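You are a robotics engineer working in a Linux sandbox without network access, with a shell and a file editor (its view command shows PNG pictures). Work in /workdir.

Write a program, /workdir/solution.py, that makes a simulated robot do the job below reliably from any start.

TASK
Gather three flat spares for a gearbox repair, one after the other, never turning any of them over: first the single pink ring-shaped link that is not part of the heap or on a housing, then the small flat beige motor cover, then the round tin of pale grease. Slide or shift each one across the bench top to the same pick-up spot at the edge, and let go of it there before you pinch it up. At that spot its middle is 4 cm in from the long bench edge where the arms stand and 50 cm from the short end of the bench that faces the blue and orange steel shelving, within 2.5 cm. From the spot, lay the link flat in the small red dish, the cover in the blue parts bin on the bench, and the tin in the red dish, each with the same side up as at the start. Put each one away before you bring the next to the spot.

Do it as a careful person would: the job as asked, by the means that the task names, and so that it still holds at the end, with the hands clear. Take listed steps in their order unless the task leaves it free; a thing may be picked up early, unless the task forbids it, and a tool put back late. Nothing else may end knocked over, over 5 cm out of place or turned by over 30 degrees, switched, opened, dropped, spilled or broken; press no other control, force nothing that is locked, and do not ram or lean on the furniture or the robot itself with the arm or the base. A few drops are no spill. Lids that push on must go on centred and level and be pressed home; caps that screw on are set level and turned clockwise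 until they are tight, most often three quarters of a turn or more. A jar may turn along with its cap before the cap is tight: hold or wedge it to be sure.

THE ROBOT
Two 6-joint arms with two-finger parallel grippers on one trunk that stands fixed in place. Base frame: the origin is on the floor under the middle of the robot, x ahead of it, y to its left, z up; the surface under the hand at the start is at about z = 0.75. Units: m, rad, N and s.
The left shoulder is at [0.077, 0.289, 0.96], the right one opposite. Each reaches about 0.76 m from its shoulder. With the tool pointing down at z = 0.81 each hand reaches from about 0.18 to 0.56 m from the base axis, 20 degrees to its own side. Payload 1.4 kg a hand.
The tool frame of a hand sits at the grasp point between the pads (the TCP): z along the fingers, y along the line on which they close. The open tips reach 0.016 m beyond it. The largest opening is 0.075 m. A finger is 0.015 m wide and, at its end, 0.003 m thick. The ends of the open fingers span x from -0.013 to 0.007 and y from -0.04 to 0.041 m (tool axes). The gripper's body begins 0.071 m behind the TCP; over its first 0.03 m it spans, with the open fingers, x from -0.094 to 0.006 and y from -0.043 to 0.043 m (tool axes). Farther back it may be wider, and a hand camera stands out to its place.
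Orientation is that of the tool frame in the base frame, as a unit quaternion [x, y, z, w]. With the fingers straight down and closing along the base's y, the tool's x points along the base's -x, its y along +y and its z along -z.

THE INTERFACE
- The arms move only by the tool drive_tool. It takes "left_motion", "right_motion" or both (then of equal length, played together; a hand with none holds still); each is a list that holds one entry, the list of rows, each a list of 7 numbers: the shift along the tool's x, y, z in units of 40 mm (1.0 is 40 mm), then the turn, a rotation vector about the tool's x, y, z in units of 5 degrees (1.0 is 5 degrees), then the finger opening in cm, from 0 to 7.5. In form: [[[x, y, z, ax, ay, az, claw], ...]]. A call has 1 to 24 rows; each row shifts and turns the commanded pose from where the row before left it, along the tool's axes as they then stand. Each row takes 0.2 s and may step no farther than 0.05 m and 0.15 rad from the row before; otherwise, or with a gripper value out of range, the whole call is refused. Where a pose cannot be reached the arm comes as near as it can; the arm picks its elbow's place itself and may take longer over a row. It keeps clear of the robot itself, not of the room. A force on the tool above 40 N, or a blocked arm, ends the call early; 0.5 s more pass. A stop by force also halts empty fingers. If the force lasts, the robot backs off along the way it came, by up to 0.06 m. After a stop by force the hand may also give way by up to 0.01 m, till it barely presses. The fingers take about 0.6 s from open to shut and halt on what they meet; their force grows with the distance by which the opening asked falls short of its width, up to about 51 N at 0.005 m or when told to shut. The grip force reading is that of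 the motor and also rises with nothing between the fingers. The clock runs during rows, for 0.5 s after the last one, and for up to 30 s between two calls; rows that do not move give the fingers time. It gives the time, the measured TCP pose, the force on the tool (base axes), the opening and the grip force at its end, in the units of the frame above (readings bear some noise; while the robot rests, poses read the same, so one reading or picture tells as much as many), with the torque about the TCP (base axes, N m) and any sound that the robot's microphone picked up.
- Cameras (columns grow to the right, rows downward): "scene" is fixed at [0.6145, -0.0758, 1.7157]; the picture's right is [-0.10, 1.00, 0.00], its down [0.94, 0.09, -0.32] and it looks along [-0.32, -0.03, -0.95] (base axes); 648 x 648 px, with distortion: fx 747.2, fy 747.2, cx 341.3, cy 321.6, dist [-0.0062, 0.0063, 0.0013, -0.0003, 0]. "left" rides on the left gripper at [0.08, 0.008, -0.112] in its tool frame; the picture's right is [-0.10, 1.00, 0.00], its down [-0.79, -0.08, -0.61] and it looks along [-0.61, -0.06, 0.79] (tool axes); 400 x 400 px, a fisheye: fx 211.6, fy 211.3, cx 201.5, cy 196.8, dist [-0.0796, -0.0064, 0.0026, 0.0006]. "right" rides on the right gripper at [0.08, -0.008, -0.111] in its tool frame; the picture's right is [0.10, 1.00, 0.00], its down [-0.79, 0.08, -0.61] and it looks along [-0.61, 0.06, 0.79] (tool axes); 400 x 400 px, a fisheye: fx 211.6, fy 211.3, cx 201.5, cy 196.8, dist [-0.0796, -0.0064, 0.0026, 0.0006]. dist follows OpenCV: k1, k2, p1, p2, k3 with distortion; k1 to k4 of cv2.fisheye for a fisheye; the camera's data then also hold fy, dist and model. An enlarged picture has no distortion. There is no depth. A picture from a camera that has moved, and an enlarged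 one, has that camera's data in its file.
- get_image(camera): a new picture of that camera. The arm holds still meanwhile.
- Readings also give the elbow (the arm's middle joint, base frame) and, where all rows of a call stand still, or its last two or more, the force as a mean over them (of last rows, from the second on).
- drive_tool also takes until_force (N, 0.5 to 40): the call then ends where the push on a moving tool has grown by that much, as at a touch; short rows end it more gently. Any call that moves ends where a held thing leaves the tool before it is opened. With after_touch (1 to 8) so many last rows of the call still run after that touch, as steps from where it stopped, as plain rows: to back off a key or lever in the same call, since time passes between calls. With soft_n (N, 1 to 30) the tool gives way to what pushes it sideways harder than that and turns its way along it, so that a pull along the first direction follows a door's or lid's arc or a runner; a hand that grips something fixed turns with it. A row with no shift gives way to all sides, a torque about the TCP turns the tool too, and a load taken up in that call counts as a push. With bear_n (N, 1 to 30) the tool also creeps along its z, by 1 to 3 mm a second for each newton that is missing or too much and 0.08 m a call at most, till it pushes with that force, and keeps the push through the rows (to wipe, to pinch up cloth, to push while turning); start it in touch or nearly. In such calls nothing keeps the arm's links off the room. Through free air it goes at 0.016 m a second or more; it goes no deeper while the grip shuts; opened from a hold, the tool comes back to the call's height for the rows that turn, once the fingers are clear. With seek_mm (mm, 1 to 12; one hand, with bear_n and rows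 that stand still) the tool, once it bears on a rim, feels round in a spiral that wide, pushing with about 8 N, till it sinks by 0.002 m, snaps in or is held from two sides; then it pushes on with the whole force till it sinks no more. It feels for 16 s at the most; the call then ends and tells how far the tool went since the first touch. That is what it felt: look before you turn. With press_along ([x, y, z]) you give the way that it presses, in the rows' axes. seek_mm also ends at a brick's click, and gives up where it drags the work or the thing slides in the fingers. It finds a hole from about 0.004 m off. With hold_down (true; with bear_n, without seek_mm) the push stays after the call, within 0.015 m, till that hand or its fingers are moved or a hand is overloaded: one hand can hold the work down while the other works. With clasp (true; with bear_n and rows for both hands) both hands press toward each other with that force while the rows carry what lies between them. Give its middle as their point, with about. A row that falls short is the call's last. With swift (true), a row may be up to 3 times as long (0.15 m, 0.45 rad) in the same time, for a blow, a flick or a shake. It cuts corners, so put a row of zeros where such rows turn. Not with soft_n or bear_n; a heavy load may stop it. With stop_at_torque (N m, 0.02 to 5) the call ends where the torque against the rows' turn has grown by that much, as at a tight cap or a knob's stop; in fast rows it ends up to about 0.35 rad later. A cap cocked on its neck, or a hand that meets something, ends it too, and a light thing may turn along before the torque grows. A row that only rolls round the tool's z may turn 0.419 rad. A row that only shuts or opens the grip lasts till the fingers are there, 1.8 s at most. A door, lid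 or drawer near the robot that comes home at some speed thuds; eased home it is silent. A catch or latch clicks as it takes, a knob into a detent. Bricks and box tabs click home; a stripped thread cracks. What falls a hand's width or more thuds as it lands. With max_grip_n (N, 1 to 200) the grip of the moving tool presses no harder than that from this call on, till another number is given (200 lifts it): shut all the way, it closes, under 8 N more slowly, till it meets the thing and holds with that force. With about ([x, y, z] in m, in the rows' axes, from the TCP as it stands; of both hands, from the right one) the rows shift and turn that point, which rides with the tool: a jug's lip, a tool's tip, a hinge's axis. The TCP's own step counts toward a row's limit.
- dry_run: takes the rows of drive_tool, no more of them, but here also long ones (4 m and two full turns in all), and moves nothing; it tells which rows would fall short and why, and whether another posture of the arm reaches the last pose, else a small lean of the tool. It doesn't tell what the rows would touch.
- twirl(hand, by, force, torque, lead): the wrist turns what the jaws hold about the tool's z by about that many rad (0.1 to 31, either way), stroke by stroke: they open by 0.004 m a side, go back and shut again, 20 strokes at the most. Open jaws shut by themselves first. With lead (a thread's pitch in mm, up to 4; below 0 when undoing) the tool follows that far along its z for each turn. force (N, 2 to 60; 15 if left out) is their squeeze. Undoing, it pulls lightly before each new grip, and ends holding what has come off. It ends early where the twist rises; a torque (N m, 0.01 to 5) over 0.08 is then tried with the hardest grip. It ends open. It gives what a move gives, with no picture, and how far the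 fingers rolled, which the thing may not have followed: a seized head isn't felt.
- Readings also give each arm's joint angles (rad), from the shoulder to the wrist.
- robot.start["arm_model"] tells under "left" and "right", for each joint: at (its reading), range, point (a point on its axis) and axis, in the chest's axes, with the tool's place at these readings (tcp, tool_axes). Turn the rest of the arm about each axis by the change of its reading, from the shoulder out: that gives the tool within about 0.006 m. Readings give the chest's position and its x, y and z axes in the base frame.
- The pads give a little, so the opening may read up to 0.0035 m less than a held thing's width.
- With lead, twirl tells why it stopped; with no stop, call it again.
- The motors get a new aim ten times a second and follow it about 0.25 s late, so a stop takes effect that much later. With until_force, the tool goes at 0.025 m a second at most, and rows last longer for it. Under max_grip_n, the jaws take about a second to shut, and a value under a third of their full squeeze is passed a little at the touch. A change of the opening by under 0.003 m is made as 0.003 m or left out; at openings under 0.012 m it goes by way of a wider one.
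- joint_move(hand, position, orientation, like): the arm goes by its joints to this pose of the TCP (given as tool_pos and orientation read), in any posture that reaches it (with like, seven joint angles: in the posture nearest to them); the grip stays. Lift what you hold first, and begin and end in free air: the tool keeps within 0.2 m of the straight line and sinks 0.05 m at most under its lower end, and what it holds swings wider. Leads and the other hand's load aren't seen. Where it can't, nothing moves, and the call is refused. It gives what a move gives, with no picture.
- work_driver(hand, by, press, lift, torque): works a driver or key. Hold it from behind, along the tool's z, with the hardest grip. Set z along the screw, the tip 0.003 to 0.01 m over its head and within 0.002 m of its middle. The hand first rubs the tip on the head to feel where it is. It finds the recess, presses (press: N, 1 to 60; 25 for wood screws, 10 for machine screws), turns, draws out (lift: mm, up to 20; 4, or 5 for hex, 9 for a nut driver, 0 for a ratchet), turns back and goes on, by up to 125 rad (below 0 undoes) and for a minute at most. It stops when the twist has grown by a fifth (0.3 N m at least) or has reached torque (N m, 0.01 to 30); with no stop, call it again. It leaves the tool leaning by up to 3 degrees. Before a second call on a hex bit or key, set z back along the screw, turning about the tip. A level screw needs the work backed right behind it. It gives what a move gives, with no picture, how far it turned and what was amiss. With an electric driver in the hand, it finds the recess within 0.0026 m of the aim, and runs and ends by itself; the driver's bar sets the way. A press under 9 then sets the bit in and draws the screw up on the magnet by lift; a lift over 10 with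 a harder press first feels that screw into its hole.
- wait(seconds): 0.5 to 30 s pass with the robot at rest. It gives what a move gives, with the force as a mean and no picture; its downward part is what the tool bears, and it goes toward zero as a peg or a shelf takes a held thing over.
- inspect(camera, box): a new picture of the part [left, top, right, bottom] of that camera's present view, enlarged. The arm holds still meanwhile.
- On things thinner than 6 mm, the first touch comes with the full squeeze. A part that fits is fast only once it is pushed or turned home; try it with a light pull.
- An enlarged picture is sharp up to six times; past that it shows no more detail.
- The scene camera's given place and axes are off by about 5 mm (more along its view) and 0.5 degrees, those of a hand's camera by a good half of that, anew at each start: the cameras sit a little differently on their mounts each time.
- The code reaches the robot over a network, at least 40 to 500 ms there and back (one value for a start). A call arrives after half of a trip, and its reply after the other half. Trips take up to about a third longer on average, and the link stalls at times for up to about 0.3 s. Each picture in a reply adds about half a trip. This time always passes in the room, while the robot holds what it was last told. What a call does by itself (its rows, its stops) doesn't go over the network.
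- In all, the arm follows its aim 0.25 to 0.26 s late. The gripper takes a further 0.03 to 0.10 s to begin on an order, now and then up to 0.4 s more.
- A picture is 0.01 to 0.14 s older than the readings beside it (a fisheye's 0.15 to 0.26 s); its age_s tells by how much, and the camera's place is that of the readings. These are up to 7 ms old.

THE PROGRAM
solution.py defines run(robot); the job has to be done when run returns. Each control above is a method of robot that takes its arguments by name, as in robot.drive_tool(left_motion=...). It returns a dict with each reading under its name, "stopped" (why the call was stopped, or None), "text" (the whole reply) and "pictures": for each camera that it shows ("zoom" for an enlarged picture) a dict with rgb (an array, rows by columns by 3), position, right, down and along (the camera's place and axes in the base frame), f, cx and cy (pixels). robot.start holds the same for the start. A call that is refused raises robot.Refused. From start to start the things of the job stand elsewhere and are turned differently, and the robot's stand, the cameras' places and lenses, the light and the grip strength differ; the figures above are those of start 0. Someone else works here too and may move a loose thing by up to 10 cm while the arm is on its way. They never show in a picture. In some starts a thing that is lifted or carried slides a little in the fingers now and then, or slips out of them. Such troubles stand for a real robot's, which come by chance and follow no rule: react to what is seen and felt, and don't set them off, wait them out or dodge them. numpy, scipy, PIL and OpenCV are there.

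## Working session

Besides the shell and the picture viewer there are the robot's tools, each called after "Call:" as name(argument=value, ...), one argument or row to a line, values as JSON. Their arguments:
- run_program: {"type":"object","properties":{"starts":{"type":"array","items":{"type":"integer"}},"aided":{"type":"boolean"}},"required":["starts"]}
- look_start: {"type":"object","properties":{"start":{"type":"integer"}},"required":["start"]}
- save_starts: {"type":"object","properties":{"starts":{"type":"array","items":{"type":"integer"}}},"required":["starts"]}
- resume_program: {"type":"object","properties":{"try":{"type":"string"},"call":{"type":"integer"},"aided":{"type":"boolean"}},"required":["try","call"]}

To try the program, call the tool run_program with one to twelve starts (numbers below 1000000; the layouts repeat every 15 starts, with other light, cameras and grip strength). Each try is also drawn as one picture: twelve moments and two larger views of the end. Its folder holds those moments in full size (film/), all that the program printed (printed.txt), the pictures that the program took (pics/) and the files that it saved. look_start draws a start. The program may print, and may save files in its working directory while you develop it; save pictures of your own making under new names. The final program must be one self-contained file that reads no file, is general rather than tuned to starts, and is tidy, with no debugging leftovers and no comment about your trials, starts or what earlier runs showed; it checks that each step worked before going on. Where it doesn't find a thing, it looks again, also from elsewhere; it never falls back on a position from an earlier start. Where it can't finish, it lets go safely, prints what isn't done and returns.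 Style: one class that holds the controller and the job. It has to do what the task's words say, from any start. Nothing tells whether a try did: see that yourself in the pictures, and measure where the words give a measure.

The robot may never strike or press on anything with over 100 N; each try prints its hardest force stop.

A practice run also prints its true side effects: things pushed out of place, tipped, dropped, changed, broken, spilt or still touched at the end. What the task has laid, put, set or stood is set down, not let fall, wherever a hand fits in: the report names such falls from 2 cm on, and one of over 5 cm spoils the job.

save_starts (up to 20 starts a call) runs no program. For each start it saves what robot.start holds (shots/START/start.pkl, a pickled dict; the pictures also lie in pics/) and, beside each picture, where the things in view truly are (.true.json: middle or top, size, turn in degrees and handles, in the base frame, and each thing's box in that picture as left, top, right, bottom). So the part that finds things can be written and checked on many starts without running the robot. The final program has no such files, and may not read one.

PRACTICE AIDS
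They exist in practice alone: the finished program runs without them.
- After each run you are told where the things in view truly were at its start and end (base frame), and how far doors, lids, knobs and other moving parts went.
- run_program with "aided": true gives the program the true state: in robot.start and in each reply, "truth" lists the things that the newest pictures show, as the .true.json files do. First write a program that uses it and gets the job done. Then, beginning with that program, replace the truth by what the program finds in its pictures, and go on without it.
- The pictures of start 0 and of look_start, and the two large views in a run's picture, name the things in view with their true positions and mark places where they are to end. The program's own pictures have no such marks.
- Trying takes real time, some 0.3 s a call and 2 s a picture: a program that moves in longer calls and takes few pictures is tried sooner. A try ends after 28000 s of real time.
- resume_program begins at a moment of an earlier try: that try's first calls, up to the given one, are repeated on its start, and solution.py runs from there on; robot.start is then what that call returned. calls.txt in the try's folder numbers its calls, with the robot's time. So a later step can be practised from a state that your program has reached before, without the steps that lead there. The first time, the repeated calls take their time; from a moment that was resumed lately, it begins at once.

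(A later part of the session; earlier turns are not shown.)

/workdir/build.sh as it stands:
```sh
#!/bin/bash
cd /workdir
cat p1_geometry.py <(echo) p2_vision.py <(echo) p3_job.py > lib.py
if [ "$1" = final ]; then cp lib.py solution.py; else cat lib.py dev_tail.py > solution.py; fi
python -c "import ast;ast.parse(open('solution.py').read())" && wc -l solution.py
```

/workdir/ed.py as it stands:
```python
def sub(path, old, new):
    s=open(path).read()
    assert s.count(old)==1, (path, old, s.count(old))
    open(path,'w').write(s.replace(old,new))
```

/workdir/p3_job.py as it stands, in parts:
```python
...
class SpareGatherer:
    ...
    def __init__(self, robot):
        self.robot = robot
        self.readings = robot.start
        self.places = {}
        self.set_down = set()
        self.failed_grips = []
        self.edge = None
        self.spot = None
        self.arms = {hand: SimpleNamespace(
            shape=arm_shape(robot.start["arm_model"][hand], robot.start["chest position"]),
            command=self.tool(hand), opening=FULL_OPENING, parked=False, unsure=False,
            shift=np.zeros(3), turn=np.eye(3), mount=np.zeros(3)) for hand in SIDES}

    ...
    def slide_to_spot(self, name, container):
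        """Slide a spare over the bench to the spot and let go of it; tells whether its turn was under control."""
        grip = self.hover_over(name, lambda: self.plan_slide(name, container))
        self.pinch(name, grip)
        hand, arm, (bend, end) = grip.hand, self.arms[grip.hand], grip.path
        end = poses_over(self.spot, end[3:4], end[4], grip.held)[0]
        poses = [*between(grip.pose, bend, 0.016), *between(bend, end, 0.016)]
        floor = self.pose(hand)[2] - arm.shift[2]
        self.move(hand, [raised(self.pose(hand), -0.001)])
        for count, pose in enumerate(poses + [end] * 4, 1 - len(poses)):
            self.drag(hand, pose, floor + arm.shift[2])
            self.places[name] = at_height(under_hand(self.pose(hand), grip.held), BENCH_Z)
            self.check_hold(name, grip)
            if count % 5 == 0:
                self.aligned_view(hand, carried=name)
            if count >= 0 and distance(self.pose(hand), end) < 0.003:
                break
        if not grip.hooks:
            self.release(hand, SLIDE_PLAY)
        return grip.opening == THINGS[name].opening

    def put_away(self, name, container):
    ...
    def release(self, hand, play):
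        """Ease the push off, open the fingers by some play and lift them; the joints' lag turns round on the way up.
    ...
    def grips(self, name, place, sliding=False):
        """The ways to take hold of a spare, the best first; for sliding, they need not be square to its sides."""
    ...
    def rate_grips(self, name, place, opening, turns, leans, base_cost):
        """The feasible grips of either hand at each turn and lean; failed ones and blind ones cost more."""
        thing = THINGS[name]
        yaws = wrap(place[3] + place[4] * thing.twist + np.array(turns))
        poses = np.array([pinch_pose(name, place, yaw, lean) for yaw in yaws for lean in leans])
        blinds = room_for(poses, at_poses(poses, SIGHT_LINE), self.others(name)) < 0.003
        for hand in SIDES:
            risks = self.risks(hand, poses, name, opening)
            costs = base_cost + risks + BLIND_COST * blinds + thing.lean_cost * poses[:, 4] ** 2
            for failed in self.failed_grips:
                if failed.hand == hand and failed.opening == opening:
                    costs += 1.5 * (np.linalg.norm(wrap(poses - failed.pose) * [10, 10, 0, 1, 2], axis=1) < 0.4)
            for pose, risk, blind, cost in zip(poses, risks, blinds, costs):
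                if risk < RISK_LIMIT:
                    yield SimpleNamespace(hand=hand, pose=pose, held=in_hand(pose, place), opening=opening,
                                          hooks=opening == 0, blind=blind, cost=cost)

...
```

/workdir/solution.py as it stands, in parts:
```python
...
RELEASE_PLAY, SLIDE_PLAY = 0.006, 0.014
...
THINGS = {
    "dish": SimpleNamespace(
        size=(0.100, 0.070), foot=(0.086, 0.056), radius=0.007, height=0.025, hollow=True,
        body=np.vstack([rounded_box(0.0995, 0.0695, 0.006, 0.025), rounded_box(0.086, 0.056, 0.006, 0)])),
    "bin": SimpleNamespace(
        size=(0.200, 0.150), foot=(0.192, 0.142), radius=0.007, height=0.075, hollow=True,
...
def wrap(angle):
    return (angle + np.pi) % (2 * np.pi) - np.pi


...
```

```bash
cd /workdir && grep -n "|link\|!!\|plan_slide\|^== [sp][lu]\||bin\||dish" runs/032_start1014/dev.txt | cut -c1-190 | head -90
```

```text
1:start  |link [496.0 -22.0 752.0] y2 t0 |spot [300.0 0.0] |cover [403.0 184.0 756.0] y95 t0 |tin [396.0 282.0 760.0] y78 t0 |dish [493.0 95.0 762.0] y114 t0 |bin [603.0 -123.0 787.0] y-106 
46:== slide_to_spot link dish
47:   plan_slide left [487.0 -16.0 752.6 -28 28] cost 16.5 path [308.8 79.1 752.6 -109 28] [281.6 1.1 752.6 -118 28] (2.1s)
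69:    41 t83 l n1 [485.1 -15.8 757.6 -28 28] lag [-2.7 2.3 4.7] g0.0/39 F [-9  7  2]   |bin [604.0 -124.0 787.0] y-106 t0
70:    42 t84 l n1 [485.7 -14.9 754.6 -28 28] lag [-3.3 3.2 4.6] g0.0/39 F [-5  4  1]   |bin [606.0 -125.0 787.0] y-107 t0
71:    43 t85 l n1 [487.9 -15.9 751.8 -28 28] lag [-2.0 2.7 4.8] g0.0/39 F [-5  3  2]   |bin [608.0 -127.0 787.0] y-107 t0
78:    49 t90 l n2 [480.4 -12.9 752.4 -34 30] lag [6.8 -4.7 1.5] g0.0/39 F [ 2 -2 -1]   |link [491.0 -19.0 752.0] y1 t0
79:    50 t92 l n3 [458.5 -0.7 751.9 -40 29] lag [5.6 -4.3 0.7] g0.0/40 F [ 3 -2  1]   |link [468.0 -8.0 752.0] y-2 t0
80:    51 t93 l n2 [447.9 5.6 751.9 -47 30] lag [7.6 -4.8 0.7] g0.0/40 F [ 6 -6 -2]   |link [458.0 -1.0 752.0] y0 t0
81:    52 t94 l n2 [433.3 13.5 751.7 -53 29] lag [8.0 -4.8 -0.0] g0.0/39 F [ 6 -5 -1]   |link [444.0 7.0 752.0] y2 t0
84:    54 t95 l n2 [416.8 23.1 753.7 -60 29] lag [5.2 -2.4 -0.7] g0.0/40 F [ 2 -1  0]   |link [429.0 19.0 752.0] y1 t0
85:    55 t96 l n2 [406.2 28.1 753.5 -66 29] lag [6.7 -2.4 -0.6] g0.0/40 F [ 3 -2 -2]   |link [419.0 25.0 752.0] y1 t0
86:    56 t97 l n2 [393.7 33.7 753.4 -72 29] lag [9.3 -4.1 -0.7] g0.0/39 F [ 5 -3 -1]   |link [407.0 30.0 752.0] y5 t0
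87:    57 t98 l n2 [377.4 45.2 753.8 -78 29] lag [7.0 -1.5 -1.1] g0.0/39 F [ 3 -4 -1]   |link [391.0 41.0 752.0] y6 t0
88:    58 t99 l n2 [363.9 49.4 753.6 -85 29] lag [7.3 -2.0 -1.3] g0.0/39 F [-1  0  0]   |link [379.0 47.0 752.0] y5 t0
91:    60 t101 l n2 [352.7 58.1 754.7 -91 29] lag [9.8 -1.2 -1.1] g0.0/39 F [ 4 -2 -1]   |link [368.0 52.0 752.0] y7 t0
92:    61 t102 l n2 [336.8 64.2 754.9 -97 28] lag [7.6 -1.5 -1.6] g0.0/39 F [ 4 -2 -1]   |link [353.0 59.0 752.0] y10 t0
93:    62 t103 l n2 [323.4 71.0 755.1 -103 28] lag [7.9 -2.3 -1.6] g0.0/39 F [ 4 -2 -1]   |link [339.0 64.0 752.0] y15 t0
94:    63 t104 l n2 [308.7 78.8 755.2 -110 28] lag [6.9 -2.6 -1.7] g0.0/40 F [ 6 -2 -1]   |link [325.0 71.0 752.0] y14 t0
95:    64 t105 l n2 [298.6 72.5 756.1 -110 28] lag [1.3 3.8 -1.0] g0.0/39 F [-3  3  1]   |link [316.0 67.0 752.0] y12 t0
98:    66 t107 l n3 [298.5 54.9 752.4 -112 28] lag [0.1 5.7 0.2] g0.0/39 F [-1  3  1]   |link [317.0 62.0 752.0] y12 t0
116:== slide_to_spot link dish
117:   plan_slide left [303.2 69.6 750.0 43 0] cost 4.3 path [292.9 37.4 750.0 -62 0] [282.6 5.2 750.0 -62 0] (1.8s)
144:    95 t142 l n2 [305.8 67.6 749.8 43 -1] lag [0.6 -2.4 3.1] g14.3/6 F [ 1 -2  3]   |link [318.0 60.0 752.0] y12 t0
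146:    97 t144 l n2 [303.6 68.2 750.5 36 -0] lag [-0.0 1.0 2.2] g14.3/6 F [-3  3  2]   |link [318.0 62.0 752.0] y6 t0
147:    98 t145 l n2 [303.6 67.3 750.6 29 -0] lag [1.2 3.2 3.0] g14.3/6 F [-1  3  3]   |link [318.0 62.0 752.0] y-1 t0
150:    100 t146 l n2 [302.9 63.7 748.9 22 0] lag [2.4 4.0 3.9] g14.3/6 F [-4  6  4]   |link [317.0 59.0 752.0] y-9 t0
151:    101 t148 l n2 [301.7 63.9 749.2 14 0] lag [3.4 7.3 5.1] g14.3/6 F [-4  5  4]   |link [316.0 59.0 752.0] y-16 t0
152:    102 t149 l n2 [300.8 58.1 749.2 6 1] lag [4.1 6.9 5.6] g14.3/6 F [-2  4  4]   |link [316.0 54.0 752.0] y-24 t0
153:    103 t150 l n2 [299.6 54.4 749.4 -1 1] lag [4.5 5.3 6.2] g14.3/6 F [-1  2  3]   |link [316.0 50.0 752.0] y-31 t0
154:    104 t151 l n2 [299.4 54.2 749.5 -8 1] lag [5.5 5.9 7.2] g14.3/6 F [-3  4  5]   |link [316.0 50.0 752.0] y-38 t0
157:    106 t152 l n2 [300.1 51.1 748.8 -16 1] lag [7.9 5.8 8.1] g14.3/6 F [1 4 6]   |link [316.0 49.0 752.0] y-46 t0
158:    107 t153 l n2 [296.5 48.4 748.9 -24 1] lag [6.6 5.2 7.5] g14.3/6 F [-3  4  5]   |link [313.0 46.0 752.0] y-54 t0
159:    108 t154 l n2 [295.3 47.7 748.8 -31 1] lag [5.8 6.3 8.2] g14.3/6 F [1 3 7]   |link [312.0 46.0 752.0] y-61 t0
160:    109 t156 l n2 [295.9 46.7 749.0 -38 1] lag [6.4 8.6 9.1] g14.3/6 F [0 4 4]   |link [314.0 45.0 752.0] y-68 t0
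161:    110 t157 l n2 [293.6 42.8 748.8 -46 0] lag [5.5 7.7 8.0] g14.3/6 F [-3  6  6]   |link [312.0 40.0 752.0] y-76 t0
164:    112 t158 l n2 [293.1 39.4 751.4 -54 0] lag [4.9 6.7 7.6] g14.3/6 F [1 0 3]   |link [312.0 37.0 752.0] y-84 t1
165:    113 t159 l n2 [294.2 38.5 751.4 -61 0] lag [6.2 7.8 8.7] g14.3/6 F [0 5 4]   |link [313.0 36.0 752.0] y-91 t1
166:    114 t160 l n2 [288.6 29.6 751.6 -62 -0] lag [5.5 9.8 8.2] g14.3/6 F [-1  5  5]   |link [308.0 27.0 752.0] y-92 t1
167:    115 t161 l n2 [284.6 20.8 751.8 -62 -0] lag [4.2 11.5 7.3] g14.3/6 F [-1  4  4]   |link [304.0 18.0 752.0] y-92 t1
168:    116 t162 l n2 [281.0 10.0 751.7 -62 -0] lag [2.9 11.2 5.9] g14.3/6 F [-2  6  5]   |link [300.0 7.0 752.0] y-92 t1
172:    118 t164 l n1 [282.1 9.3 750.6 -62 -0] lag [0.9 0.9 0.4] g14.5/6 F [ 2 -5  2]   |link [299.0 6.0 752.0] y-92 t1
184:== put_away link dish
214:    145 t202 l n24 [472.2 125.6 795.3 23 12] lag [-2.8 0.5 1.1] g14.3/8 F [-4  1  0]   |link [484.0 122.0 796.0] y-7 t1
220:    149 t205 l n4 [475.9 126.1 789.6 23 12] lag [-0.1 0.7 4.1] g14.3/8 F [0 0 2]   |link [489.0 121.0 788.0] y-6 t0
221:    150 t207 l n3 [476.6 125.6 777.9 23 12] lag [1.1 0.8 3.9] g14.3/7 F [ 1 -1  2]   |link [489.0 121.0 776.0] y-6 t0
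222:    151 t208 l n2 [474.4 125.7 769.2 23 12] lag [-0.1 1.3 2.8] g14.3/8 F [1 0 2]   |link [488.0 121.0 767.0] y-6 t0
223:    152 t209 l n2 [475.0 126.0 764.1 23 12] lag [0.1 1.9 2.4] g14.3/8 F [ 2 -2  1]   |link [488.0 121.0 762.0] y-6 t0
224:    153 t210 l n1 [475.0 124.8 762.6 23 12] lag [0.1 1.3 3.9] g14.3/8 F [-1  1  3]   |link [488.0 121.0 761.0] y-6 t0
225:    154 t210 l n1 [475.3 124.2 760.8 23 12] lag [0.4 0.5 5.1] g14.3/8 F [-1  0  3]   |link [489.0 121.0 759.0] y-6 t0
226:    155 t211 l n1 [475.2 125.4 757.4 23 12] lag [0.5 1.1 4.7] g14.3/8 F [ 2 -1  2]   |link [488.0 121.0 756.0] y-6 t0
249:== slide_to_spot cover bin
250:   plan_slide left [384.6 192.8 753.6 -85 6] cost 2.2 path [333.4 100.5 753.6 -85 6] [282.1 8.2 753.6 -85 6] (0.7s)
307:== put_away cover bin
357:    247 t323 r n2 [539.3 -117.0 757.8 -16 17] lag [-0.2 0.7 0.8] g42.8/0 F [0 0 1]   |bin [608.0 -126.0 787.0] y-107 t0
358:    248 t325 r n5 [531.5 -118.5 775.1 -16 16] lag [-6.8 -1.5 -18.7] g42.8/0 F [-2 -1 -3]   |cover [554.0 -129.0 760.0] y-14 t0 |bin [608.0 -127.0 787.0] y-107 t0
375:== slide_to_spot tin dish
376:   plan_slide left [377.6 291.5 758.0 -95 0] cost 2.6 path [329.8 149.9 758.0 -95 0] [282.1 8.2 758.0 -95 0] (1.5s)
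447:== put_away tin dish
```

Call:
run_program(
  starts=[191,192,193,194,195,196,197,198,199,200,201,202],
  aided=true,
)

```text
start 191: the program ran to its end; ended at 504 s after 331 calls; force stops 0; side effects: none; picture: runs/033_start191/film.png
truly, at the start (base frame, m): crank link middle [0.442, -0.116, 0.752], turned -162.0 degrees; bare bench strip top [0.395, 0.25, 0.75], turned 90.0 degrees; reject dish top [0.505, 0.048, 0.754], turned -85.0 degrees; motor cover middle [0.412, -0.05, 0.756], turned 125.0 degrees; pin bin top [0.594, -0.228, 0.754], turned 75.0 degrees; grease tin middle [0.39, 0.17, 0.76], turned 144.0 degrees; reject dish middle [0.505, 0.048, 0.762], turned -85.0 degrees; pin bin middle [0.594, -0.228, 0.787], turned 75.0 degrees; marker pen middle [0.66, -0.02, 0.759], turned 102.0 degrees
truly, at the end (base frame, m): crank link middle [0.512, 0.073, 0.756], turned -23.0 degrees; bare bench strip top [0.395, 0.25, 0.75], turned 90.0 degrees; reject dish top [0.506, 0.048, 0.754], turned -85.0 degrees; motor cover middle [0.543, -0.216, 0.76], turned -15.0 degrees; pin bin top [0.594, -0.228, 0.754], turned 75.0 degrees; grease tin middle [0.506, 0.041, 0.764], turned -93.0 degrees; bare housing middle [0.611, 0.396, 0.761], turned 81.0 degrees
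truly, parts that move: zero key slides from 0 (shut) to 2 (open) mm: -0 at the start, -0 to -0 on the way, -0 at the end; count key slides from 0 (shut) to 2 (open) mm: -0 at the start, -0 to -0 on the way, -0 at the end; contact arm turns from -4 (shut) to 100 (open) degrees: 100 at the start, 100 to 100 on the way, 100 at the end
Trouble with the link: it is no longer at the spot.
The link lies in the dish.
The cover lies in the bin.
The tin lies in the dish.

start 192: the program ran to its end; ended at 323 s after 291 calls; force stops 0; side effects: none; picture: runs/033_start192/film.png
truly, at the start (base frame, m): crank link middle [0.371, -0.095, 0.752], turned 133.0 degrees; bare bench strip top [0.345, 0.3, 0.75], turned 90.0 degrees; reject dish top [0.437, 0.015, 0.754], turned -114.0 degrees; motor cover middle [0.256, 0.061, 0.756], turned 7.0 degrees; pin bin top [0.508, -0.232, 0.754], turned 170.0 degrees; grease tin middle [0.248, 0.144, 0.76], turned 68.0 degrees; reject dish middle [0.437, 0.015, 0.762], turned -114.0 degrees; pin bin middle [0.508, -0.232, 0.787], turned 170.0 degrees; marker pen middle [0.61, 0.03, 0.759], turned 102.0 degrees
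truly, at the end (base frame, m): crank link middle [0.422, -0.006, 0.756], turned 126.0 degrees; bare bench strip top [0.345, 0.3, 0.75], turned 90.0 degrees; reject dish top [0.437, 0.015, 0.754], turned -114.0 degrees; motor cover middle [0.5, -0.273, 0.76], turned 78.0 degrees; pin bin top [0.508, -0.232, 0.754], turned 170.0 degrees; grease tin middle [0.443, 0.022, 0.764], turned 127.0 degrees; bare housing middle [0.561, 0.446, 0.761], turned 81.0 degrees; pin bin middle [0.508, -0.232, 0.787], turned 170.0 degrees; ink pad middle [0.575, -0.425, 0.758], turned 90.0 degrees
truly, parts that move: contact arm turns from -4 (shut) to 100 (open) degrees: 100 at the start, 100 to 100 on the way, 100 at the end; count key slides from 0 (shut) to 2 (open) mm: -0 at the start, -0 to -0 on the way, -0 at the end; zero key slides from 0 (shut) to 2 (open) mm: -0 at the start, -0 to -0 on the way, -0 at the end
The link lies in the dish.
The cover lies in the bin.
The tin lies in the dish.

start 193: the program ran to its end; ended at 483 s after 305 calls; force stops 0; side effects: none; picture: runs/033_start193/film.png
truly, at the start (base frame, m): crank link middle [0.448, -0.118, 0.752], turned -78.0 degrees; bare bench strip top [0.395, 0.3, 0.75], turned 90.0 degrees; reject dish top [0.487, 0.082, 0.754], turned 94.0 degrees; motor cover middle [0.344, 0.058, 0.756], turned -20.0 degrees; pin bin top [0.555, -0.238, 0.754], turned 178.0 degrees; grease tin middle [0.329, 0.127, 0.76], turned -96.0 degrees; reject dish middle [0.487, 0.082, 0.762], turned 94.0 degrees; pin bin middle [0.555, -0.238, 0.787], turned 178.0 degrees
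truly, at the end (base frame, m): crank link middle [0.489, 0.107, 0.756], turned -25.0 degrees; bare bench strip top [0.395, 0.3, 0.75], turned 90.0 degrees; reject dish top [0.487, 0.082, 0.754], turned 94.0 degrees; motor cover middle [0.542, -0.257, 0.76], turned 178.0 degrees; pin bin top [0.555, -0.238, 0.754], turned 178.0 degrees; grease tin middle [0.484, 0.073, 0.764], turned 4.0 degrees; bare housing middle [0.611, 0.446, 0.761], turned 81.0 degrees; pin bin middle [0.555, -0.238, 0.787], turned 178.0 degrees
truly, parts that move: count key slides from 0 (shut) to 2 (open) mm: -0 at the start, -0 to -0 on the way, -0 at the end; zero key slides from 0 (shut) to 2 (open) mm: -0 at the start, -0 to -0 on the way, -0 at the end; contact arm turns from -4 (shut) to 100 (open) degrees: 100 at the start, 100 to 100 on the way, 100 at the end
Trouble with the link: the hand's camera does not see it.
The link lies in the dish.
The cover lies in the bin.
The tin lies in the dish.

start 194: the program ran to its end; ended at 364 s after 273 calls; force stops 0; side effects: none; picture: runs/033_start194/film.png
truly, at the start (base frame, m): crank link middle [0.386, -0.169, 0.752], turned 74.0 degrees; bare bench strip top [0.345, 0.3, 0.75], turned 90.0 degrees; reject dish top [0.433, 0.063, 0.754], turned -98.0 degrees; motor cover middle [0.305, 0.011, 0.756], turned 8.0 degrees; pin bin top [0.606, -0.186, 0.754], turned -177.0 degrees; grease tin middle [0.323, 0.121, 0.76], turned 136.0 degrees; reject dish middle [0.433, 0.063, 0.762], turned -98.0 degrees; pin bin middle [0.606, -0.186, 0.787], turned -177.0 degrees; marker pen middle [0.61, 0.03, 0.759], turned 102.0 degrees; rubber stamp middle [0.65, -0.32, 0.789], turned -180.0 degrees
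truly, at the end (base frame, m): crank link middle [0.431, 0.041, 0.756], turned 143.0 degrees; bare bench strip top [0.345, 0.3, 0.75], turned 90.0 degrees; reject dish top [0.434, 0.064, 0.754], turned -98.0 degrees; motor cover middle [0.594, -0.221, 0.76], turned 18.0 degrees; pin bin top [0.606, -0.184, 0.754], turned -177.0 degrees; grease tin middle [0.432, 0.075, 0.764], turned 61.0 degrees; bare housing middle [0.561, 0.446, 0.761], turned 81.0 degrees; ink pad middle [0.575, -0.425, 0.758], turned 90.0 degrees
truly, parts that move: count key slides from 0 (shut) to 2 (open) mm: -0 at the start, -0 to -0 on the way, -0 at the end; zero key slides from 0 (shut) to 2 (open) mm: -0 at the start, -0 to -0 on the way, -0 at the end; contact arm turns from -4 (shut) to 100 (open) degrees: 100 at the start, 100 to 100 on the way, 100 at the end
The link lies in the dish.
The cover lies in the bin.
The tin lies in the dish.

start 195: the program ran to its end; ended at 316 s after 279 calls; force stops 0; side effects: none; picture: runs/033_start195/film.png
truly, at the start (base frame, m): crank link middle [0.416, -0.078, 0.752], turned 80.0 degrees; bare bench strip top [0.395, 0.25, 0.75], turned 90.0 degrees; reject dish top [0.484, 0.013, 0.754], turned 74.0 degrees; motor cover middle [0.291, -0.012, 0.756], turned -152.0 degrees; pin bin top [0.555, -0.252, 0.754], turned 93.0 degrees; grease tin middle [0.35, 0.065, 0.76], turned -95.0 degrees; reject dish middle [0.484, 0.013, 0.762], turned 74.0 degrees; pin bin middle [0.555, -0.252, 0.787], turned 93.0 degrees
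truly, at the end (base frame, m): crank link middle [0.475, -0.008, 0.756], turned 136.0 degrees; bare bench strip top [0.395, 0.25, 0.75], turned 90.0 degrees; reject dish top [0.485, 0.014, 0.754], turned 74.0 degrees; motor cover middle [0.498, -0.27, 0.76], turned -177.0 degrees; pin bin top [0.555, -0.252, 0.754], turned 93.0 degrees; grease tin middle [0.49, 0.026, 0.764], turned -6.0 degrees; pin bin middle [0.555, -0.252, 0.787], turned 93.0 degrees; bare housing middle [0.611, 0.396, 0.761], turned 81.0 degrees
truly, parts that move: count key slides from 0 (shut) to 2 (open) mm: -0 at the start, -0 to -0 on the way, -0 at the end; contact arm turns from -4 (shut) to 100 (open) degrees: 100 at the start, 100 to 100 on the way, 100 at the end
The link lies in the dish.
The cover lies in the bin.
The tin lies in the dish.

start 196: the program ran to its end; ended at 413 s after 339 calls; force stops 0; side effects: none; picture: runs/033_start196/film.png
truly, at the start (base frame, m): crank link middle [0.449, -0.081, 0.752], turned 90.0 degrees; bare bench strip top [0.395, 0.3, 0.75], turned 90.0 degrees; reject dish top [0.488, -0.008, 0.754], turned -75.0 degrees; motor cover middle [0.39, -0.049, 0.756], turned -35.0 degrees; pin bin top [0.535, -0.21, 0.754], turned 101.0 degrees; grease tin middle [0.322, 0.156, 0.76], turned 158.0 degrees; reject dish middle [0.488, -0.008, 0.762], turned -75.0 degrees; pin bin middle [0.535, -0.21, 0.787], turned 101.0 degrees; marker pen middle [0.66, 0.03, 0.759], turned 102.0 degrees
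truly, at the end (base frame, m): crank link middle [0.49, -0.027, 0.756], turned 3.0 degrees; bare bench strip top [0.395, 0.3, 0.75], turned 90.0 degrees; reject dish top [0.489, -0.005, 0.754], turned -74.0 degrees; motor cover middle [0.505, -0.218, 0.76], turned -169.0 degrees; pin bin top [0.535, -0.21, 0.754], turned 101.0 degrees; grease tin middle [0.486, 0.004, 0.764], turned 135.0 degrees; bare housing middle [0.611, 0.446, 0.761], turned 81.0 degrees; pin bin middle [0.535, -0.21, 0.787], turned 101.0 degrees
truly, parts that move: count key slides from 0 (shut) to 2 (open) mm: -0 at the start, -0 to -0 on the way, -0 at the end; zero key slides from 0 (shut) to 2 (open) mm: -0 at the start, -0 to -0 on the way, -0 at the end; contact arm turns from -4 (shut) to 100 (open) degrees: 100 at the start, 100 to 100 on the way, 100 at the end
Trouble with the cover: it is no longer at the spot.
The link lies in the dish.
The cover lies in the bin.
The tin lies in the dish.

start 197: the program ran to its end; ended at 539 s after 337 calls; force stops 0; side effects: none; picture: runs/033_start197/film.png
truly, at the start (base frame, m): crank link middle [0.466, -0.074, 0.752], turned -53.0 degrees; bare bench strip top [0.445, 0.3, 0.75], turned 90.0 degrees; reject dish top [0.535, 0.091, 0.754], turned 3.0 degrees; motor cover middle [0.383, 0.01, 0.756], turned -143.0 degrees; pin bin top [0.606, -0.209, 0.754], turned 1.0 degrees; grease tin middle [0.385, 0.112, 0.76], turned -42.0 degrees; pin bin middle [0.606, -0.209, 0.787], turned 1.0 degrees; reject dish middle [0.535, 0.091, 0.762], turned 3.0 degrees
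truly, at the end (base frame, m): crank link middle [0.507, 0.095, 0.756], turned 65.0 degrees; bare bench strip top [0.445, 0.3, 0.75], turned 90.0 degrees; reject dish top [0.535, 0.091, 0.754], turned 3.0 degrees; motor cover middle [0.592, -0.236, 0.76], turned -178.0 degrees; pin bin top [0.606, -0.209, 0.754], turned 1.0 degrees; grease tin middle [0.549, 0.088, 0.764], turned 41.0 degrees
truly, parts that move: count key slides from 0 (shut) to 2 (open) mm: -0 at the start, -0 to -0 on the way, -0 at the end; zero key slides from 0 (shut) to 2 (open) mm: -0 at the start, -0 to -0 on the way, -0 at the end; contact arm turns from -4 (shut) to 100 (open) degrees: 100 at the start, 100 to 100 on the way, 100 at the end
The link lies in the dish.
The cover lies in the bin.
The tin lies in the dish.

start 198: the program ran to its end; ended at 320 s after 253 calls; force stops 0; side effects: none; picture: runs/033_start198/film.png
truly, at the start (base frame, m): crank link middle [0.313, -0.159, 0.752], turned -90.0 degrees; bare bench strip top [0.345, 0.25, 0.75], turned 90.0 degrees; reject dish top [0.426, -0.05, 0.754], turned 170.0 degrees; motor cover middle [0.257, 0.021, 0.756], turned -39.0 degrees; pin bin top [0.484, -0.285, 0.754], turned -74.0 degrees; grease tin middle [0.289, 0.094, 0.76], turned -31.0 degrees; reject dish middle [0.426, -0.05, 0.762], turned 170.0 degrees; pin bin middle [0.484, -0.285, 0.787], turned -74.0 degrees; marker pen middle [0.61, -0.02, 0.759], turned 102.0 degrees; rubber stamp middle [0.65, -0.37, 0.789], turned -180.0 degrees; ink pad middle [0.575, -0.475, 0.758], turned 90.0 degrees
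truly, at the end (base frame, m): crank link middle [0.45, -0.058, 0.756], turned -129.0 degrees; bare bench strip top [0.345, 0.25, 0.75], turned 90.0 degrees; reject dish top [0.426, -0.05, 0.754], turned 170.0 degrees; motor cover middle [0.434, -0.301, 0.76], turned 15.0 degrees; pin bin top [0.484, -0.285, 0.754], turned -74.0 degrees; grease tin middle [0.414, -0.052, 0.764], turned 122.0 degrees; pin bin middle [0.484, -0.285, 0.787], turned -74.0 degrees; bare housing middle [0.561, 0.396, 0.761], turned 81.0 degrees; ink pad middle [0.575, -0.475, 0.758], turned 90.0 degrees; bare housing middle [0.559, 0.647, 0.761], turned 94.0 degrees; screw tray middle [0.615, 0.525, 0.758], turned 93.0 degrees
truly, parts that move: count key slides from 0 (shut) to 2 (open) mm: -0 at the start, -0 to -0 on the way, -0 at the end; zero key slides from 0 (shut) to 2 (open) mm: -0 at the start, -0 to -0 on the way, -0 at the end; contact arm turns from -4 (shut) to 100 (open) degrees: 100 at the start, 100 to 100 on the way, 100 at the end
The link lies in the dish.
The cover lies in the bin.
The tin lies in the dish.

start 199: the program ran to its end; ended at 328 s after 263 calls; force stops 0; side effects: none; picture: runs/033_start199/film.png
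truly, at the start (base frame, m): crank link middle [0.362, -0.142, 0.752], turned -179.0 degrees; bare bench strip top [0.345, 0.3, 0.75], turned 90.0 degrees; reject dish top [0.427, 0.019, 0.754], turned 58.0 degrees; motor cover middle [0.266, 0.013, 0.756], turned 40.0 degrees; pin bin top [0.508, -0.19, 0.754], turned -5.0 degrees; grease tin middle [0.316, 0.084, 0.76], turned 87.0 degrees; reject dish middle [0.427, 0.019, 0.762], turned 58.0 degrees; pin bin middle [0.508, -0.19, 0.787], turned -5.0 degrees; marker pen middle [0.61, 0.03, 0.759], turned 102.0 degrees; rubber stamp middle [0.65, -0.32, 0.789], turned -180.0 degrees; ink pad middle [0.575, -0.425, 0.758], turned 90.0 degrees
truly, at the end (base frame, m): crank link middle [0.444, 0.043, 0.756], turned -54.0 degrees; bare bench strip top [0.345, 0.3, 0.75], turned 90.0 degrees; reject dish top [0.428, 0.02, 0.754], turned 58.0 degrees; motor cover middle [0.502, -0.233, 0.76], turned 85.0 degrees; pin bin top [0.508, -0.19, 0.754], turned -5.0 degrees; grease tin middle [0.426, 0.013, 0.764], turned 148.0 degrees; bare housing middle [0.561, 0.446, 0.761], turned 81.0 degrees; ink pad middle [0.575, -0.425, 0.758], turned 90.0 degrees; pin bin middle [0.508, -0.19, 0.787], turned -5.0 degrees
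truly, parts that move: count key slides from 0 (shut) to 2 (open) mm: -0 at the start, -0 to -0 on the way, -0 at the end; zero key slides from 0 (shut) to 2 (open) mm: -0 at the start, -0 to -0 on the way, -0 at the end; contact arm turns from -4 (shut) to 100 (open) degrees: 100 at the start, 100 to 100 on the way, 100 at the end
The link lies in the dish.
The cover lies in the bin.
The tin lies in the dish.

start 200: the program ran to its end; ended at 303 s after 273 calls; force stops 0; side effects: none; picture: runs/033_start200/film.png
truly, at the start (base frame, m): crank link middle [0.371, -0.053, 0.752], turned -104.0 degrees; bare bench strip top [0.345, 0.35, 0.75], turned 90.0 degrees; reject dish top [0.45, 0.075, 0.754], turned 62.0 degrees; motor cover middle [0.232, 0.078, 0.756], turned -60.0 degrees; pin bin top [0.564, -0.122, 0.754], turned 112.0 degrees; grease tin middle [0.314, 0.101, 0.76], turned -28.0 degrees; reject dish middle [0.45, 0.075, 0.762], turned 62.0 degrees; pin bin middle [0.564, -0.122, 0.787], turned 112.0 degrees; marker pen middle [0.61, 0.08, 0.759], turned 102.0 degrees; rubber stamp middle [0.65, -0.27, 0.789], turned -180.0 degrees; ink pad middle [0.575, -0.375, 0.758], turned 90.0 degrees
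truly, at the end (base frame, m): crank link middle [0.461, 0.097, 0.756], turned -55.0 degrees; bare bench strip top [0.345, 0.35, 0.75], turned 90.0 degrees; reject dish top [0.45, 0.076, 0.754], turned 62.0 degrees; motor cover middle [0.527, -0.14, 0.76], turned -157.0 degrees; pin bin top [0.564, -0.122, 0.754], turned 112.0 degrees; grease tin middle [0.446, 0.068, 0.764], turned -29.0 degrees; bare housing middle [0.561, 0.496, 0.761], turned 81.0 degrees; ink pad middle [0.575, -0.375, 0.758], turned 90.0 degrees
truly, parts that move: count key slides from 0 (shut) to 2 (open) mm: -0 at the start, -0 to -0 on the way, -0 at the end; zero key slides from 0 (shut) to 2 (open) mm: -0 at the start, -0 to -0 on the way, -0 at the end; contact arm turns from -4 (shut) to 100 (open) degrees: 100 at the start, 100 to 100 on the way, 100 at the end
The link lies in the dish.
The cover lies in the bin.
The tin lies in the dish.

start 201: the program ran to its end; ended at 383 s after 269 calls; force stops 0; side effects: none; picture: runs/033_start201/film.png
truly, at the start (base frame, m): crank link middle [0.477, 0.056, 0.752], turned -47.0 degrees; bare bench strip top [0.445, 0.35, 0.75], turned 90.0 degrees; reject dish top [0.555, 0.071, 0.754], turned -179.0 degrees; motor cover middle [0.391, 0.071, 0.756], turned 20.0 degrees; pin bin top [0.637, -0.109, 0.754], turned 100.0 degrees; grease tin middle [0.419, 0.226, 0.76], turned -131.0 degrees; reject dish middle [0.555, 0.071, 0.762], turned -179.0 degrees; pin bin middle [0.637, -0.109, 0.787], turned 100.0 degrees; marker pen middle [0.71, 0.08, 0.759], turned 102.0 degrees
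truly, at the end (base frame, m): crank link middle [0.536, 0.072, 0.756], turned -92.0 degrees; bare bench strip top [0.445, 0.35, 0.75], turned 90.0 degrees; reject dish top [0.556, 0.071, 0.754], turned -179.0 degrees; motor cover middle [0.579, -0.135, 0.76], turned 10.0 degrees; pin bin top [0.637, -0.109, 0.754], turned 100.0 degrees; grease tin middle [0.572, 0.074, 0.764], turned -60.0 degrees
truly, parts that move: count key slides from 0 (shut) to 2 (open) mm: -0 at the start, -0 to -0 on the way, -0 at the end; zero key slides from 0 (shut) to 2 (open) mm: -0 at the start, -0 to -0 on the way, -0 at the end; contact arm turns from -4 (shut) to 100 (open) degrees: 100 at the start, 100 to 100 on the way, 100 at the end
The link lies in the dish.
The cover lies in the bin.
The tin lies in the dish.

start 202: the program ran to its end; ended at 345 s after 263 calls; force stops 0; side effects: none; picture: runs/033_start202/film.png
truly, at the start (base frame, m): crank link middle [0.436, -0.006, 0.752], turned 150.0 degrees; bare bench strip top [0.395, 0.3, 0.75], turned 90.0 degrees; reject dish top [0.494, 0.077, 0.754], turned 21.0 degrees; motor cover middle [0.339, 0.055, 0.756], turned -74.0 degrees; pin bin top [0.615, -0.157, 0.754], turned 97.0 degrees; grease tin middle [0.334, 0.164, 0.76], turned 25.0 degrees; reject dish middle [0.494, 0.077, 0.762], turned 21.0 degrees; pin bin middle [0.615, -0.157, 0.787], turned 97.0 degrees
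truly, at the end (base frame, m): crank link middle [0.471, 0.071, 0.756], turned 83.0 degrees; bare bench strip top [0.395, 0.3, 0.75], turned 90.0 degrees; reject dish top [0.496, 0.076, 0.754], turned 21.0 degrees; motor cover middle [0.573, -0.165, 0.76], turned -172.0 degrees; pin bin top [0.615, -0.157, 0.754], turned 97.0 degrees; grease tin middle [0.507, 0.082, 0.764], turned 129.0 degrees; bare housing middle [0.611, 0.446, 0.761], turned 81.0 degrees
truly, parts that move: count key slides from 0 (shut) to 2 (open) mm: -0 at the start, -0 to -0 on the way, -0 at the end; contact arm turns from -4 (shut) to 100 (open) degrees: 100 at the start, 100 to 100 on the way, 100 at the end
The link lies in the dish.
The cover lies in the bin.
The tin lies in the dish.
```

```bash
cd /workdir && python summ.py runs/033_start* 2>&1 | cut -c1-200; grep -n "!!\|plan_slide" runs/033_start19[136]/dev.txt | cut -c1-190
```

```text
033_start191 t503 F11 | link -24,8,z756,t0 cover -2,52,z760,t0 tin 7,-1,z764,t0 | moved dish 1/0 bin 0/0 
     sli link err 3 lift 1 tilt 2
     put link @62 !! it is no longer at the spot -> [ 314. -162.  752.] t0
     sli link err 2 lift 1 tilt 0  put link drop 1 z 756 t0/3  sli cover err 6 lift 3 tilt 1  put cover drop 5 z 760 t0/1  sli tin err 9 lift 2 tilt 1  put tin drop 0 z 764 t0/2
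033_start192 t323 F12 | link 25,-5,z756,t0 cover 1,42,z760,t0 tin -9,3,z764,t0 | moved dish 0/0 bin 0/0 
     sli link err 4 lift 0 tilt 3  put link drop 3 z 756 t0/1  sli cover err 4 lift 3 tilt 2  put cover drop 2 z 760 t0/2  sli tin err 5 lift 1 tilt 2  put tin drop 0 z 764 t0/2
033_start193 t482 F11 | link 25,-4,z756,t0 cover 12,19,z760,t0 tin -9,4,z764,t0 | moved dish 0/0 bin 0/0 
   
     sli link @25 !! the hand's camera does not see it -> [538. -95. 752.] t0
     sli link err 13 lift 0 tilt 0  sli link err 4 lift 2 tilt 0  put link drop 1 z 756 t0/2  sli cover err 4 lift 2 tilt 1  put cover drop 1 z 760 t0/3  sli tin err 3 lift 4 tilt 1  put tin drop 2 z 
033_start194 t364 F12 | link 23,0,z756,t0 cover 14,36,z760,t0 tin -11,-4,z764,t0 | moved dish 1/0 bin 2/0 
     sli link err 7 lift 4 tilt 3  put link drop 1 z 756 t0/3  sli cover err 7 lift 3 tilt 5  put cover drop 0 z 760 t0/1  sli tin err 5 lift 1 tilt 1  put tin drop 0 z 764 t0/2
033_start195 t315 F11 | link -24,4,z756,t0 cover -15,58,z760,t0 tin 13,-1,z764,t0 | moved dish 1/0 bin 0/0 
     sli link err 6 lift 0 tilt 1  put link drop 0 z 756 t0/1  sli cover err 4 lift 1 tilt 1  put cover drop 1 z 760 t0/3  sli tin err 3 lift 1 tilt 1  put tin drop 0 z 764 t0/1
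033_start196 t413 F12 | link 21,-5,z756,t0 cover -2,31,z760,t0 tin -9,-0,z764,t0 | moved dish 3/1 bin 0/0 
     sli link err 1 lift 5 tilt 2  put link drop 0 z 756 t0/1  sli cover err 3 lift 3 tilt 1
     put cover @167 !! it is no longer at the spot -> [ 322. -131.  756.] t0
     sli cover err 3 lift 3 tilt 1  put cover drop 0 z 760 t0/2  sli tin err 2 lift 0 tilt 1  put tin drop 0 z 764 t0/1
033_start197 t538 F14 | link -28,5,z756,t0 cover -14,-27,z760,t0 tin 14,-4,z764,t0 | moved dish 0/0 bin 0/0 
     sli link err 6 lift 1 tilt 1  put link drop 0 z 756 t0/3  sli cover err 8 lift 7 tilt 1  sli cover err 7 lift 5 tilt 1  sli cover err 4 lift 7 tilt 1  put cover drop 2 z 760 t0/3  sli tin err 3 l
033_start198 t320 F13 | link -25,4,z756,t0 cover 2,-52,z760,t0 tin 11,4,z764,t0 | moved dish 0/0 bin 0/0 
     sli link err 2 lift 1 tilt 2  put link drop 2 z 756 t0/0  sli cover err 3 lift 2 tilt 1  put cover drop 0 z 760 t0/1  sli tin err 2 lift 2 tilt 1  put tin drop 0 z 764 t0/1
033_start199 t328 F10 | link 28,-1,z756,t0 cover -2,-43,z760,t0 tin -7,-2,z764,t0 | moved dish 1/0 bin 0/0 
     sli link err 12 lift 0 tilt 1  put link drop 0 z 756 t0/3  sli cover err 6 lift 3 tilt 1  put cover drop 1 z 760 t0/2  sli tin err 9 lift 1 tilt 2  put tin drop 0 z 764 t0/1
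033_start200 t303 F12 | link 24,0,z756,t0 cover -3,41,z760,t0 tin -9,-0,z764,t0 | moved dish 1/0 bin 0/0 
     sli link err 7 lift 0 tilt 3  put link drop 0 z 756 t0/1  sli cover err 3 lift 1 tilt 1  put cover drop 0 z 760 t0/5  sli tin err 5 lift 1 tilt 1  put tin drop 0 z 764 t0/2
033_start201 t383 F13 | link 20,-1,z756,t0 cover -16,62,z760,t0 tin -16,-3,z764,t0 | moved dish 1/0 bin 0/0 
     sli link err 4 lift 0 tilt 1  put link drop 1 z 756 t0/2  sli cover err 1 lift 2 tilt 0  put cover drop 0 z 760 t0/1  sli tin err 2 lift 0 tilt 1  put tin drop 0 z 764 t0/2
033_start202 t344 F12 | link -25,4,z756,t0 cover -3,43,z760,t0 tin 12,2,z764,t0 | moved dish 2/0 bin 0/0 
     sli link err 3 lift 1 tilt 2  put link drop 1 z 756 t0/1  sli cover err 6 lift 1 tilt 2  put cover drop 1 z 760 t0/3  sli tin err 1 lift 1 tilt 2  put tin drop 0 z 764 t0/3
runs/033_start191/dev.txt:46:   plan_slide right [427.5 -106.8 750.0 49 0] cost 4.8 path [356.5 -101.9 750.0 49 0] [285.5 -96.9 750.0 49 0] (1.2s)
runs/033_start191/dev.txt:118:  !! put_away it is no longer at the spot
runs/033_start191/dev.txt:128:   plan_slide right [299.5 -156.2 750.0 72 0] cost 4.4 path [293.3 -127.2 750.0 72 0] [287.0 -98.2 750.0 72 0] (1.4s)
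runs/033_start191/dev.txt:256:   plan_slide right [402.4 -39.1 753.0 -54 0] cost 0.4 path [345.9 -66.5 753.0 -54 0] [289.5 -93.9 753.0 -54 0] (1.0s)
runs/033_start191/dev.txt:375:   plan_slide left [378.7 182.5 758.6 -107 6] cost 3.0 path [334.1 44.3 758.6 -107 6] [289.5 -93.9 758.6 -107 6] (1.1s)
runs/033_start193/dev.txt:46:   plan_slide right [443.1 -128.7 750.0 121 0] cost 4.4 path [369.9 -93.7 750.0 113 0] [296.7 -58.7 750.0 106 0] (1.7s)
runs/033_start193/dev.txt:56:  !! hover_over the hand's camera does not see it
runs/033_start193/dev.txt:57:  !! slide_to_spot the hand's camera does not see it
runs/033_start193/dev.txt:66:   plan_slide right [537.8 -106.8 752.6 -23 28] cost 13.8 path [520.1 -76.6 752.6 -23 28] [299.4 -47.3 752.6 67 28] (1.8s)
runs/033_start193/dev.txt:131:   plan_slide left [297.3 -48.1 750.0 -73 0] cost 3.7 path [296.3 -52.5 750.0 -73 0] [295.4 -56.9 750.0 -73 0] (1.8s)
runs/033_start193/dev.txt:239:   plan_slide left [341.0 53.1 753.0 -22 0] cost 0.4 path [318.3 -0.3 753.0 -37 0] [295.5 -53.8 753.0 -52 0] (1.0s)
runs/033_start193/dev.txt:355:   plan_slide left [326.3 122.2 758.0 -124 0] cost 2.8 path [310.9 34.2 758.0 -124 0] [295.5 -53.8 758.0 -124 0] (1.3s)
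runs/033_start196/dev.txt:46:   plan_slide right [454.4 -77.1 750.0 132 0] cost 10.3 path [357.7 -181.9 750.0 117 0] [302.8 -50.3 750.0 117 0] (3.0s)
runs/033_start196/dev.txt:202:   plan_slide left [393.8 -49.3 754.1 -35 12] cost 0.4 path [348.1 -51.3 754.1 -42 12] [302.5 -53.4 754.1 -50 12] (1.0s)
runs/033_start196/dev.txt:268:  !! put_away it is no longer at the spot
runs/033_start196/dev.txt:277:   plan_slide right [327.0 -133.1 753.6 124 6] cost 0.2 path [314.7 -93.2 753.6 124 6] [302.5 -53.4 753.6 124 6] (1.1s)
runs/033_start196/dev.txt:394:   plan_slide left [324.9 156.0 758.0 -112 0] cost 2.8 path [313.7 51.3 758.0 -112 0] [302.5 -53.4 758.0 -112 0] (1.5s)
```

```bash
cd /workdir && python - <<'E'
from ed import sub
sub('p3_job.py','''        if not grip.hooks:
            self.release(hand, SLIDE_PLAY)
        return grip.opening == THINGS[name].opening
''','''        if grip.hooks:
            self.doubtful_grips.append(grip)
        else:
            self.release(hand, SLIDE_PLAY)
        return grip.opening == THINGS[name].opening
''')
s=open('p3_job.py').read()
s=s.replace('self.failed_grips','self.doubtful_grips').replace('''for failed in self.doubtful_grips:
                if failed.hand == hand and failed.opening == opening:
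                    costs += 1.5 * (np.linalg.norm(wrap(poses - failed.pose)''','''for tried in self.doubtful_grips:
                if tried.hand == hand and tried.opening == opening:
                    costs += 1.5 * (np.linalg.norm(wrap(poses - tried.pose)''')
s=s.replace('"""The feasible grips of either hand at each turn and lean; failed ones and blind ones cost more."""','''"""The feasible grips of either hand at each turn and lean.

        Those that were tried without sure success cost more, and so do blind ones, which hide the spare from
        the hand's camera behind a wall.
        """''')
s=s.replace('"""Slide a spare over the bench to the spot and let go of it; tells whether its turn was under control."""','"""Slide a spare over the bench to the spot and let go of it; gives False if that took a rescue grip."""')
open('p3_job.py','w').write(s)
E
./build.sh final && awk 'length>120{print FILENAME": "FNR}' solution.py; python -m pyflakes solution.py 2>&1 | head; python - <<'E'
import re,ast
s=open('/workdir/solution.py').read()
t=ast.parse(s)
names=[n.name for n in ast.walk(t) if isinstance(n,ast.FunctionDef)]+[x.id for n in t.body if isinstance(n,ast.Assign) for tg in n.targets for x in ast.walk(tg) if isinstance(x,ast.Name)]
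print([n for n in names if len(re.findall(r'\b'+n+r'\b',s))<2])
print(re.findall(r'open\(|pickle|truth|start \d|trial|layout',s))
E
grep -n "doubtful" solution.py
```

```text
1323 solution.py
python3.13: No module named pyflakes
['__init__']
[]
692:        self.doubtful_grips = []
727:        slid, self.doubtful_grips = False, []
765:            self.doubtful_grips.append(grip)
812:                self.doubtful_grips.append(grip)
822:        self.doubtful_grips.append(grip)
838:                self.doubtful_grips.pop()
927:            for tried in self.doubtful_grips:
```

```bash
cd /workdir && cp solution.py final_candidate_2.py && cp p1_geometry.py p1_v2.py && cp p3_job.py p3_v2.py
```

```text
(no output)
```

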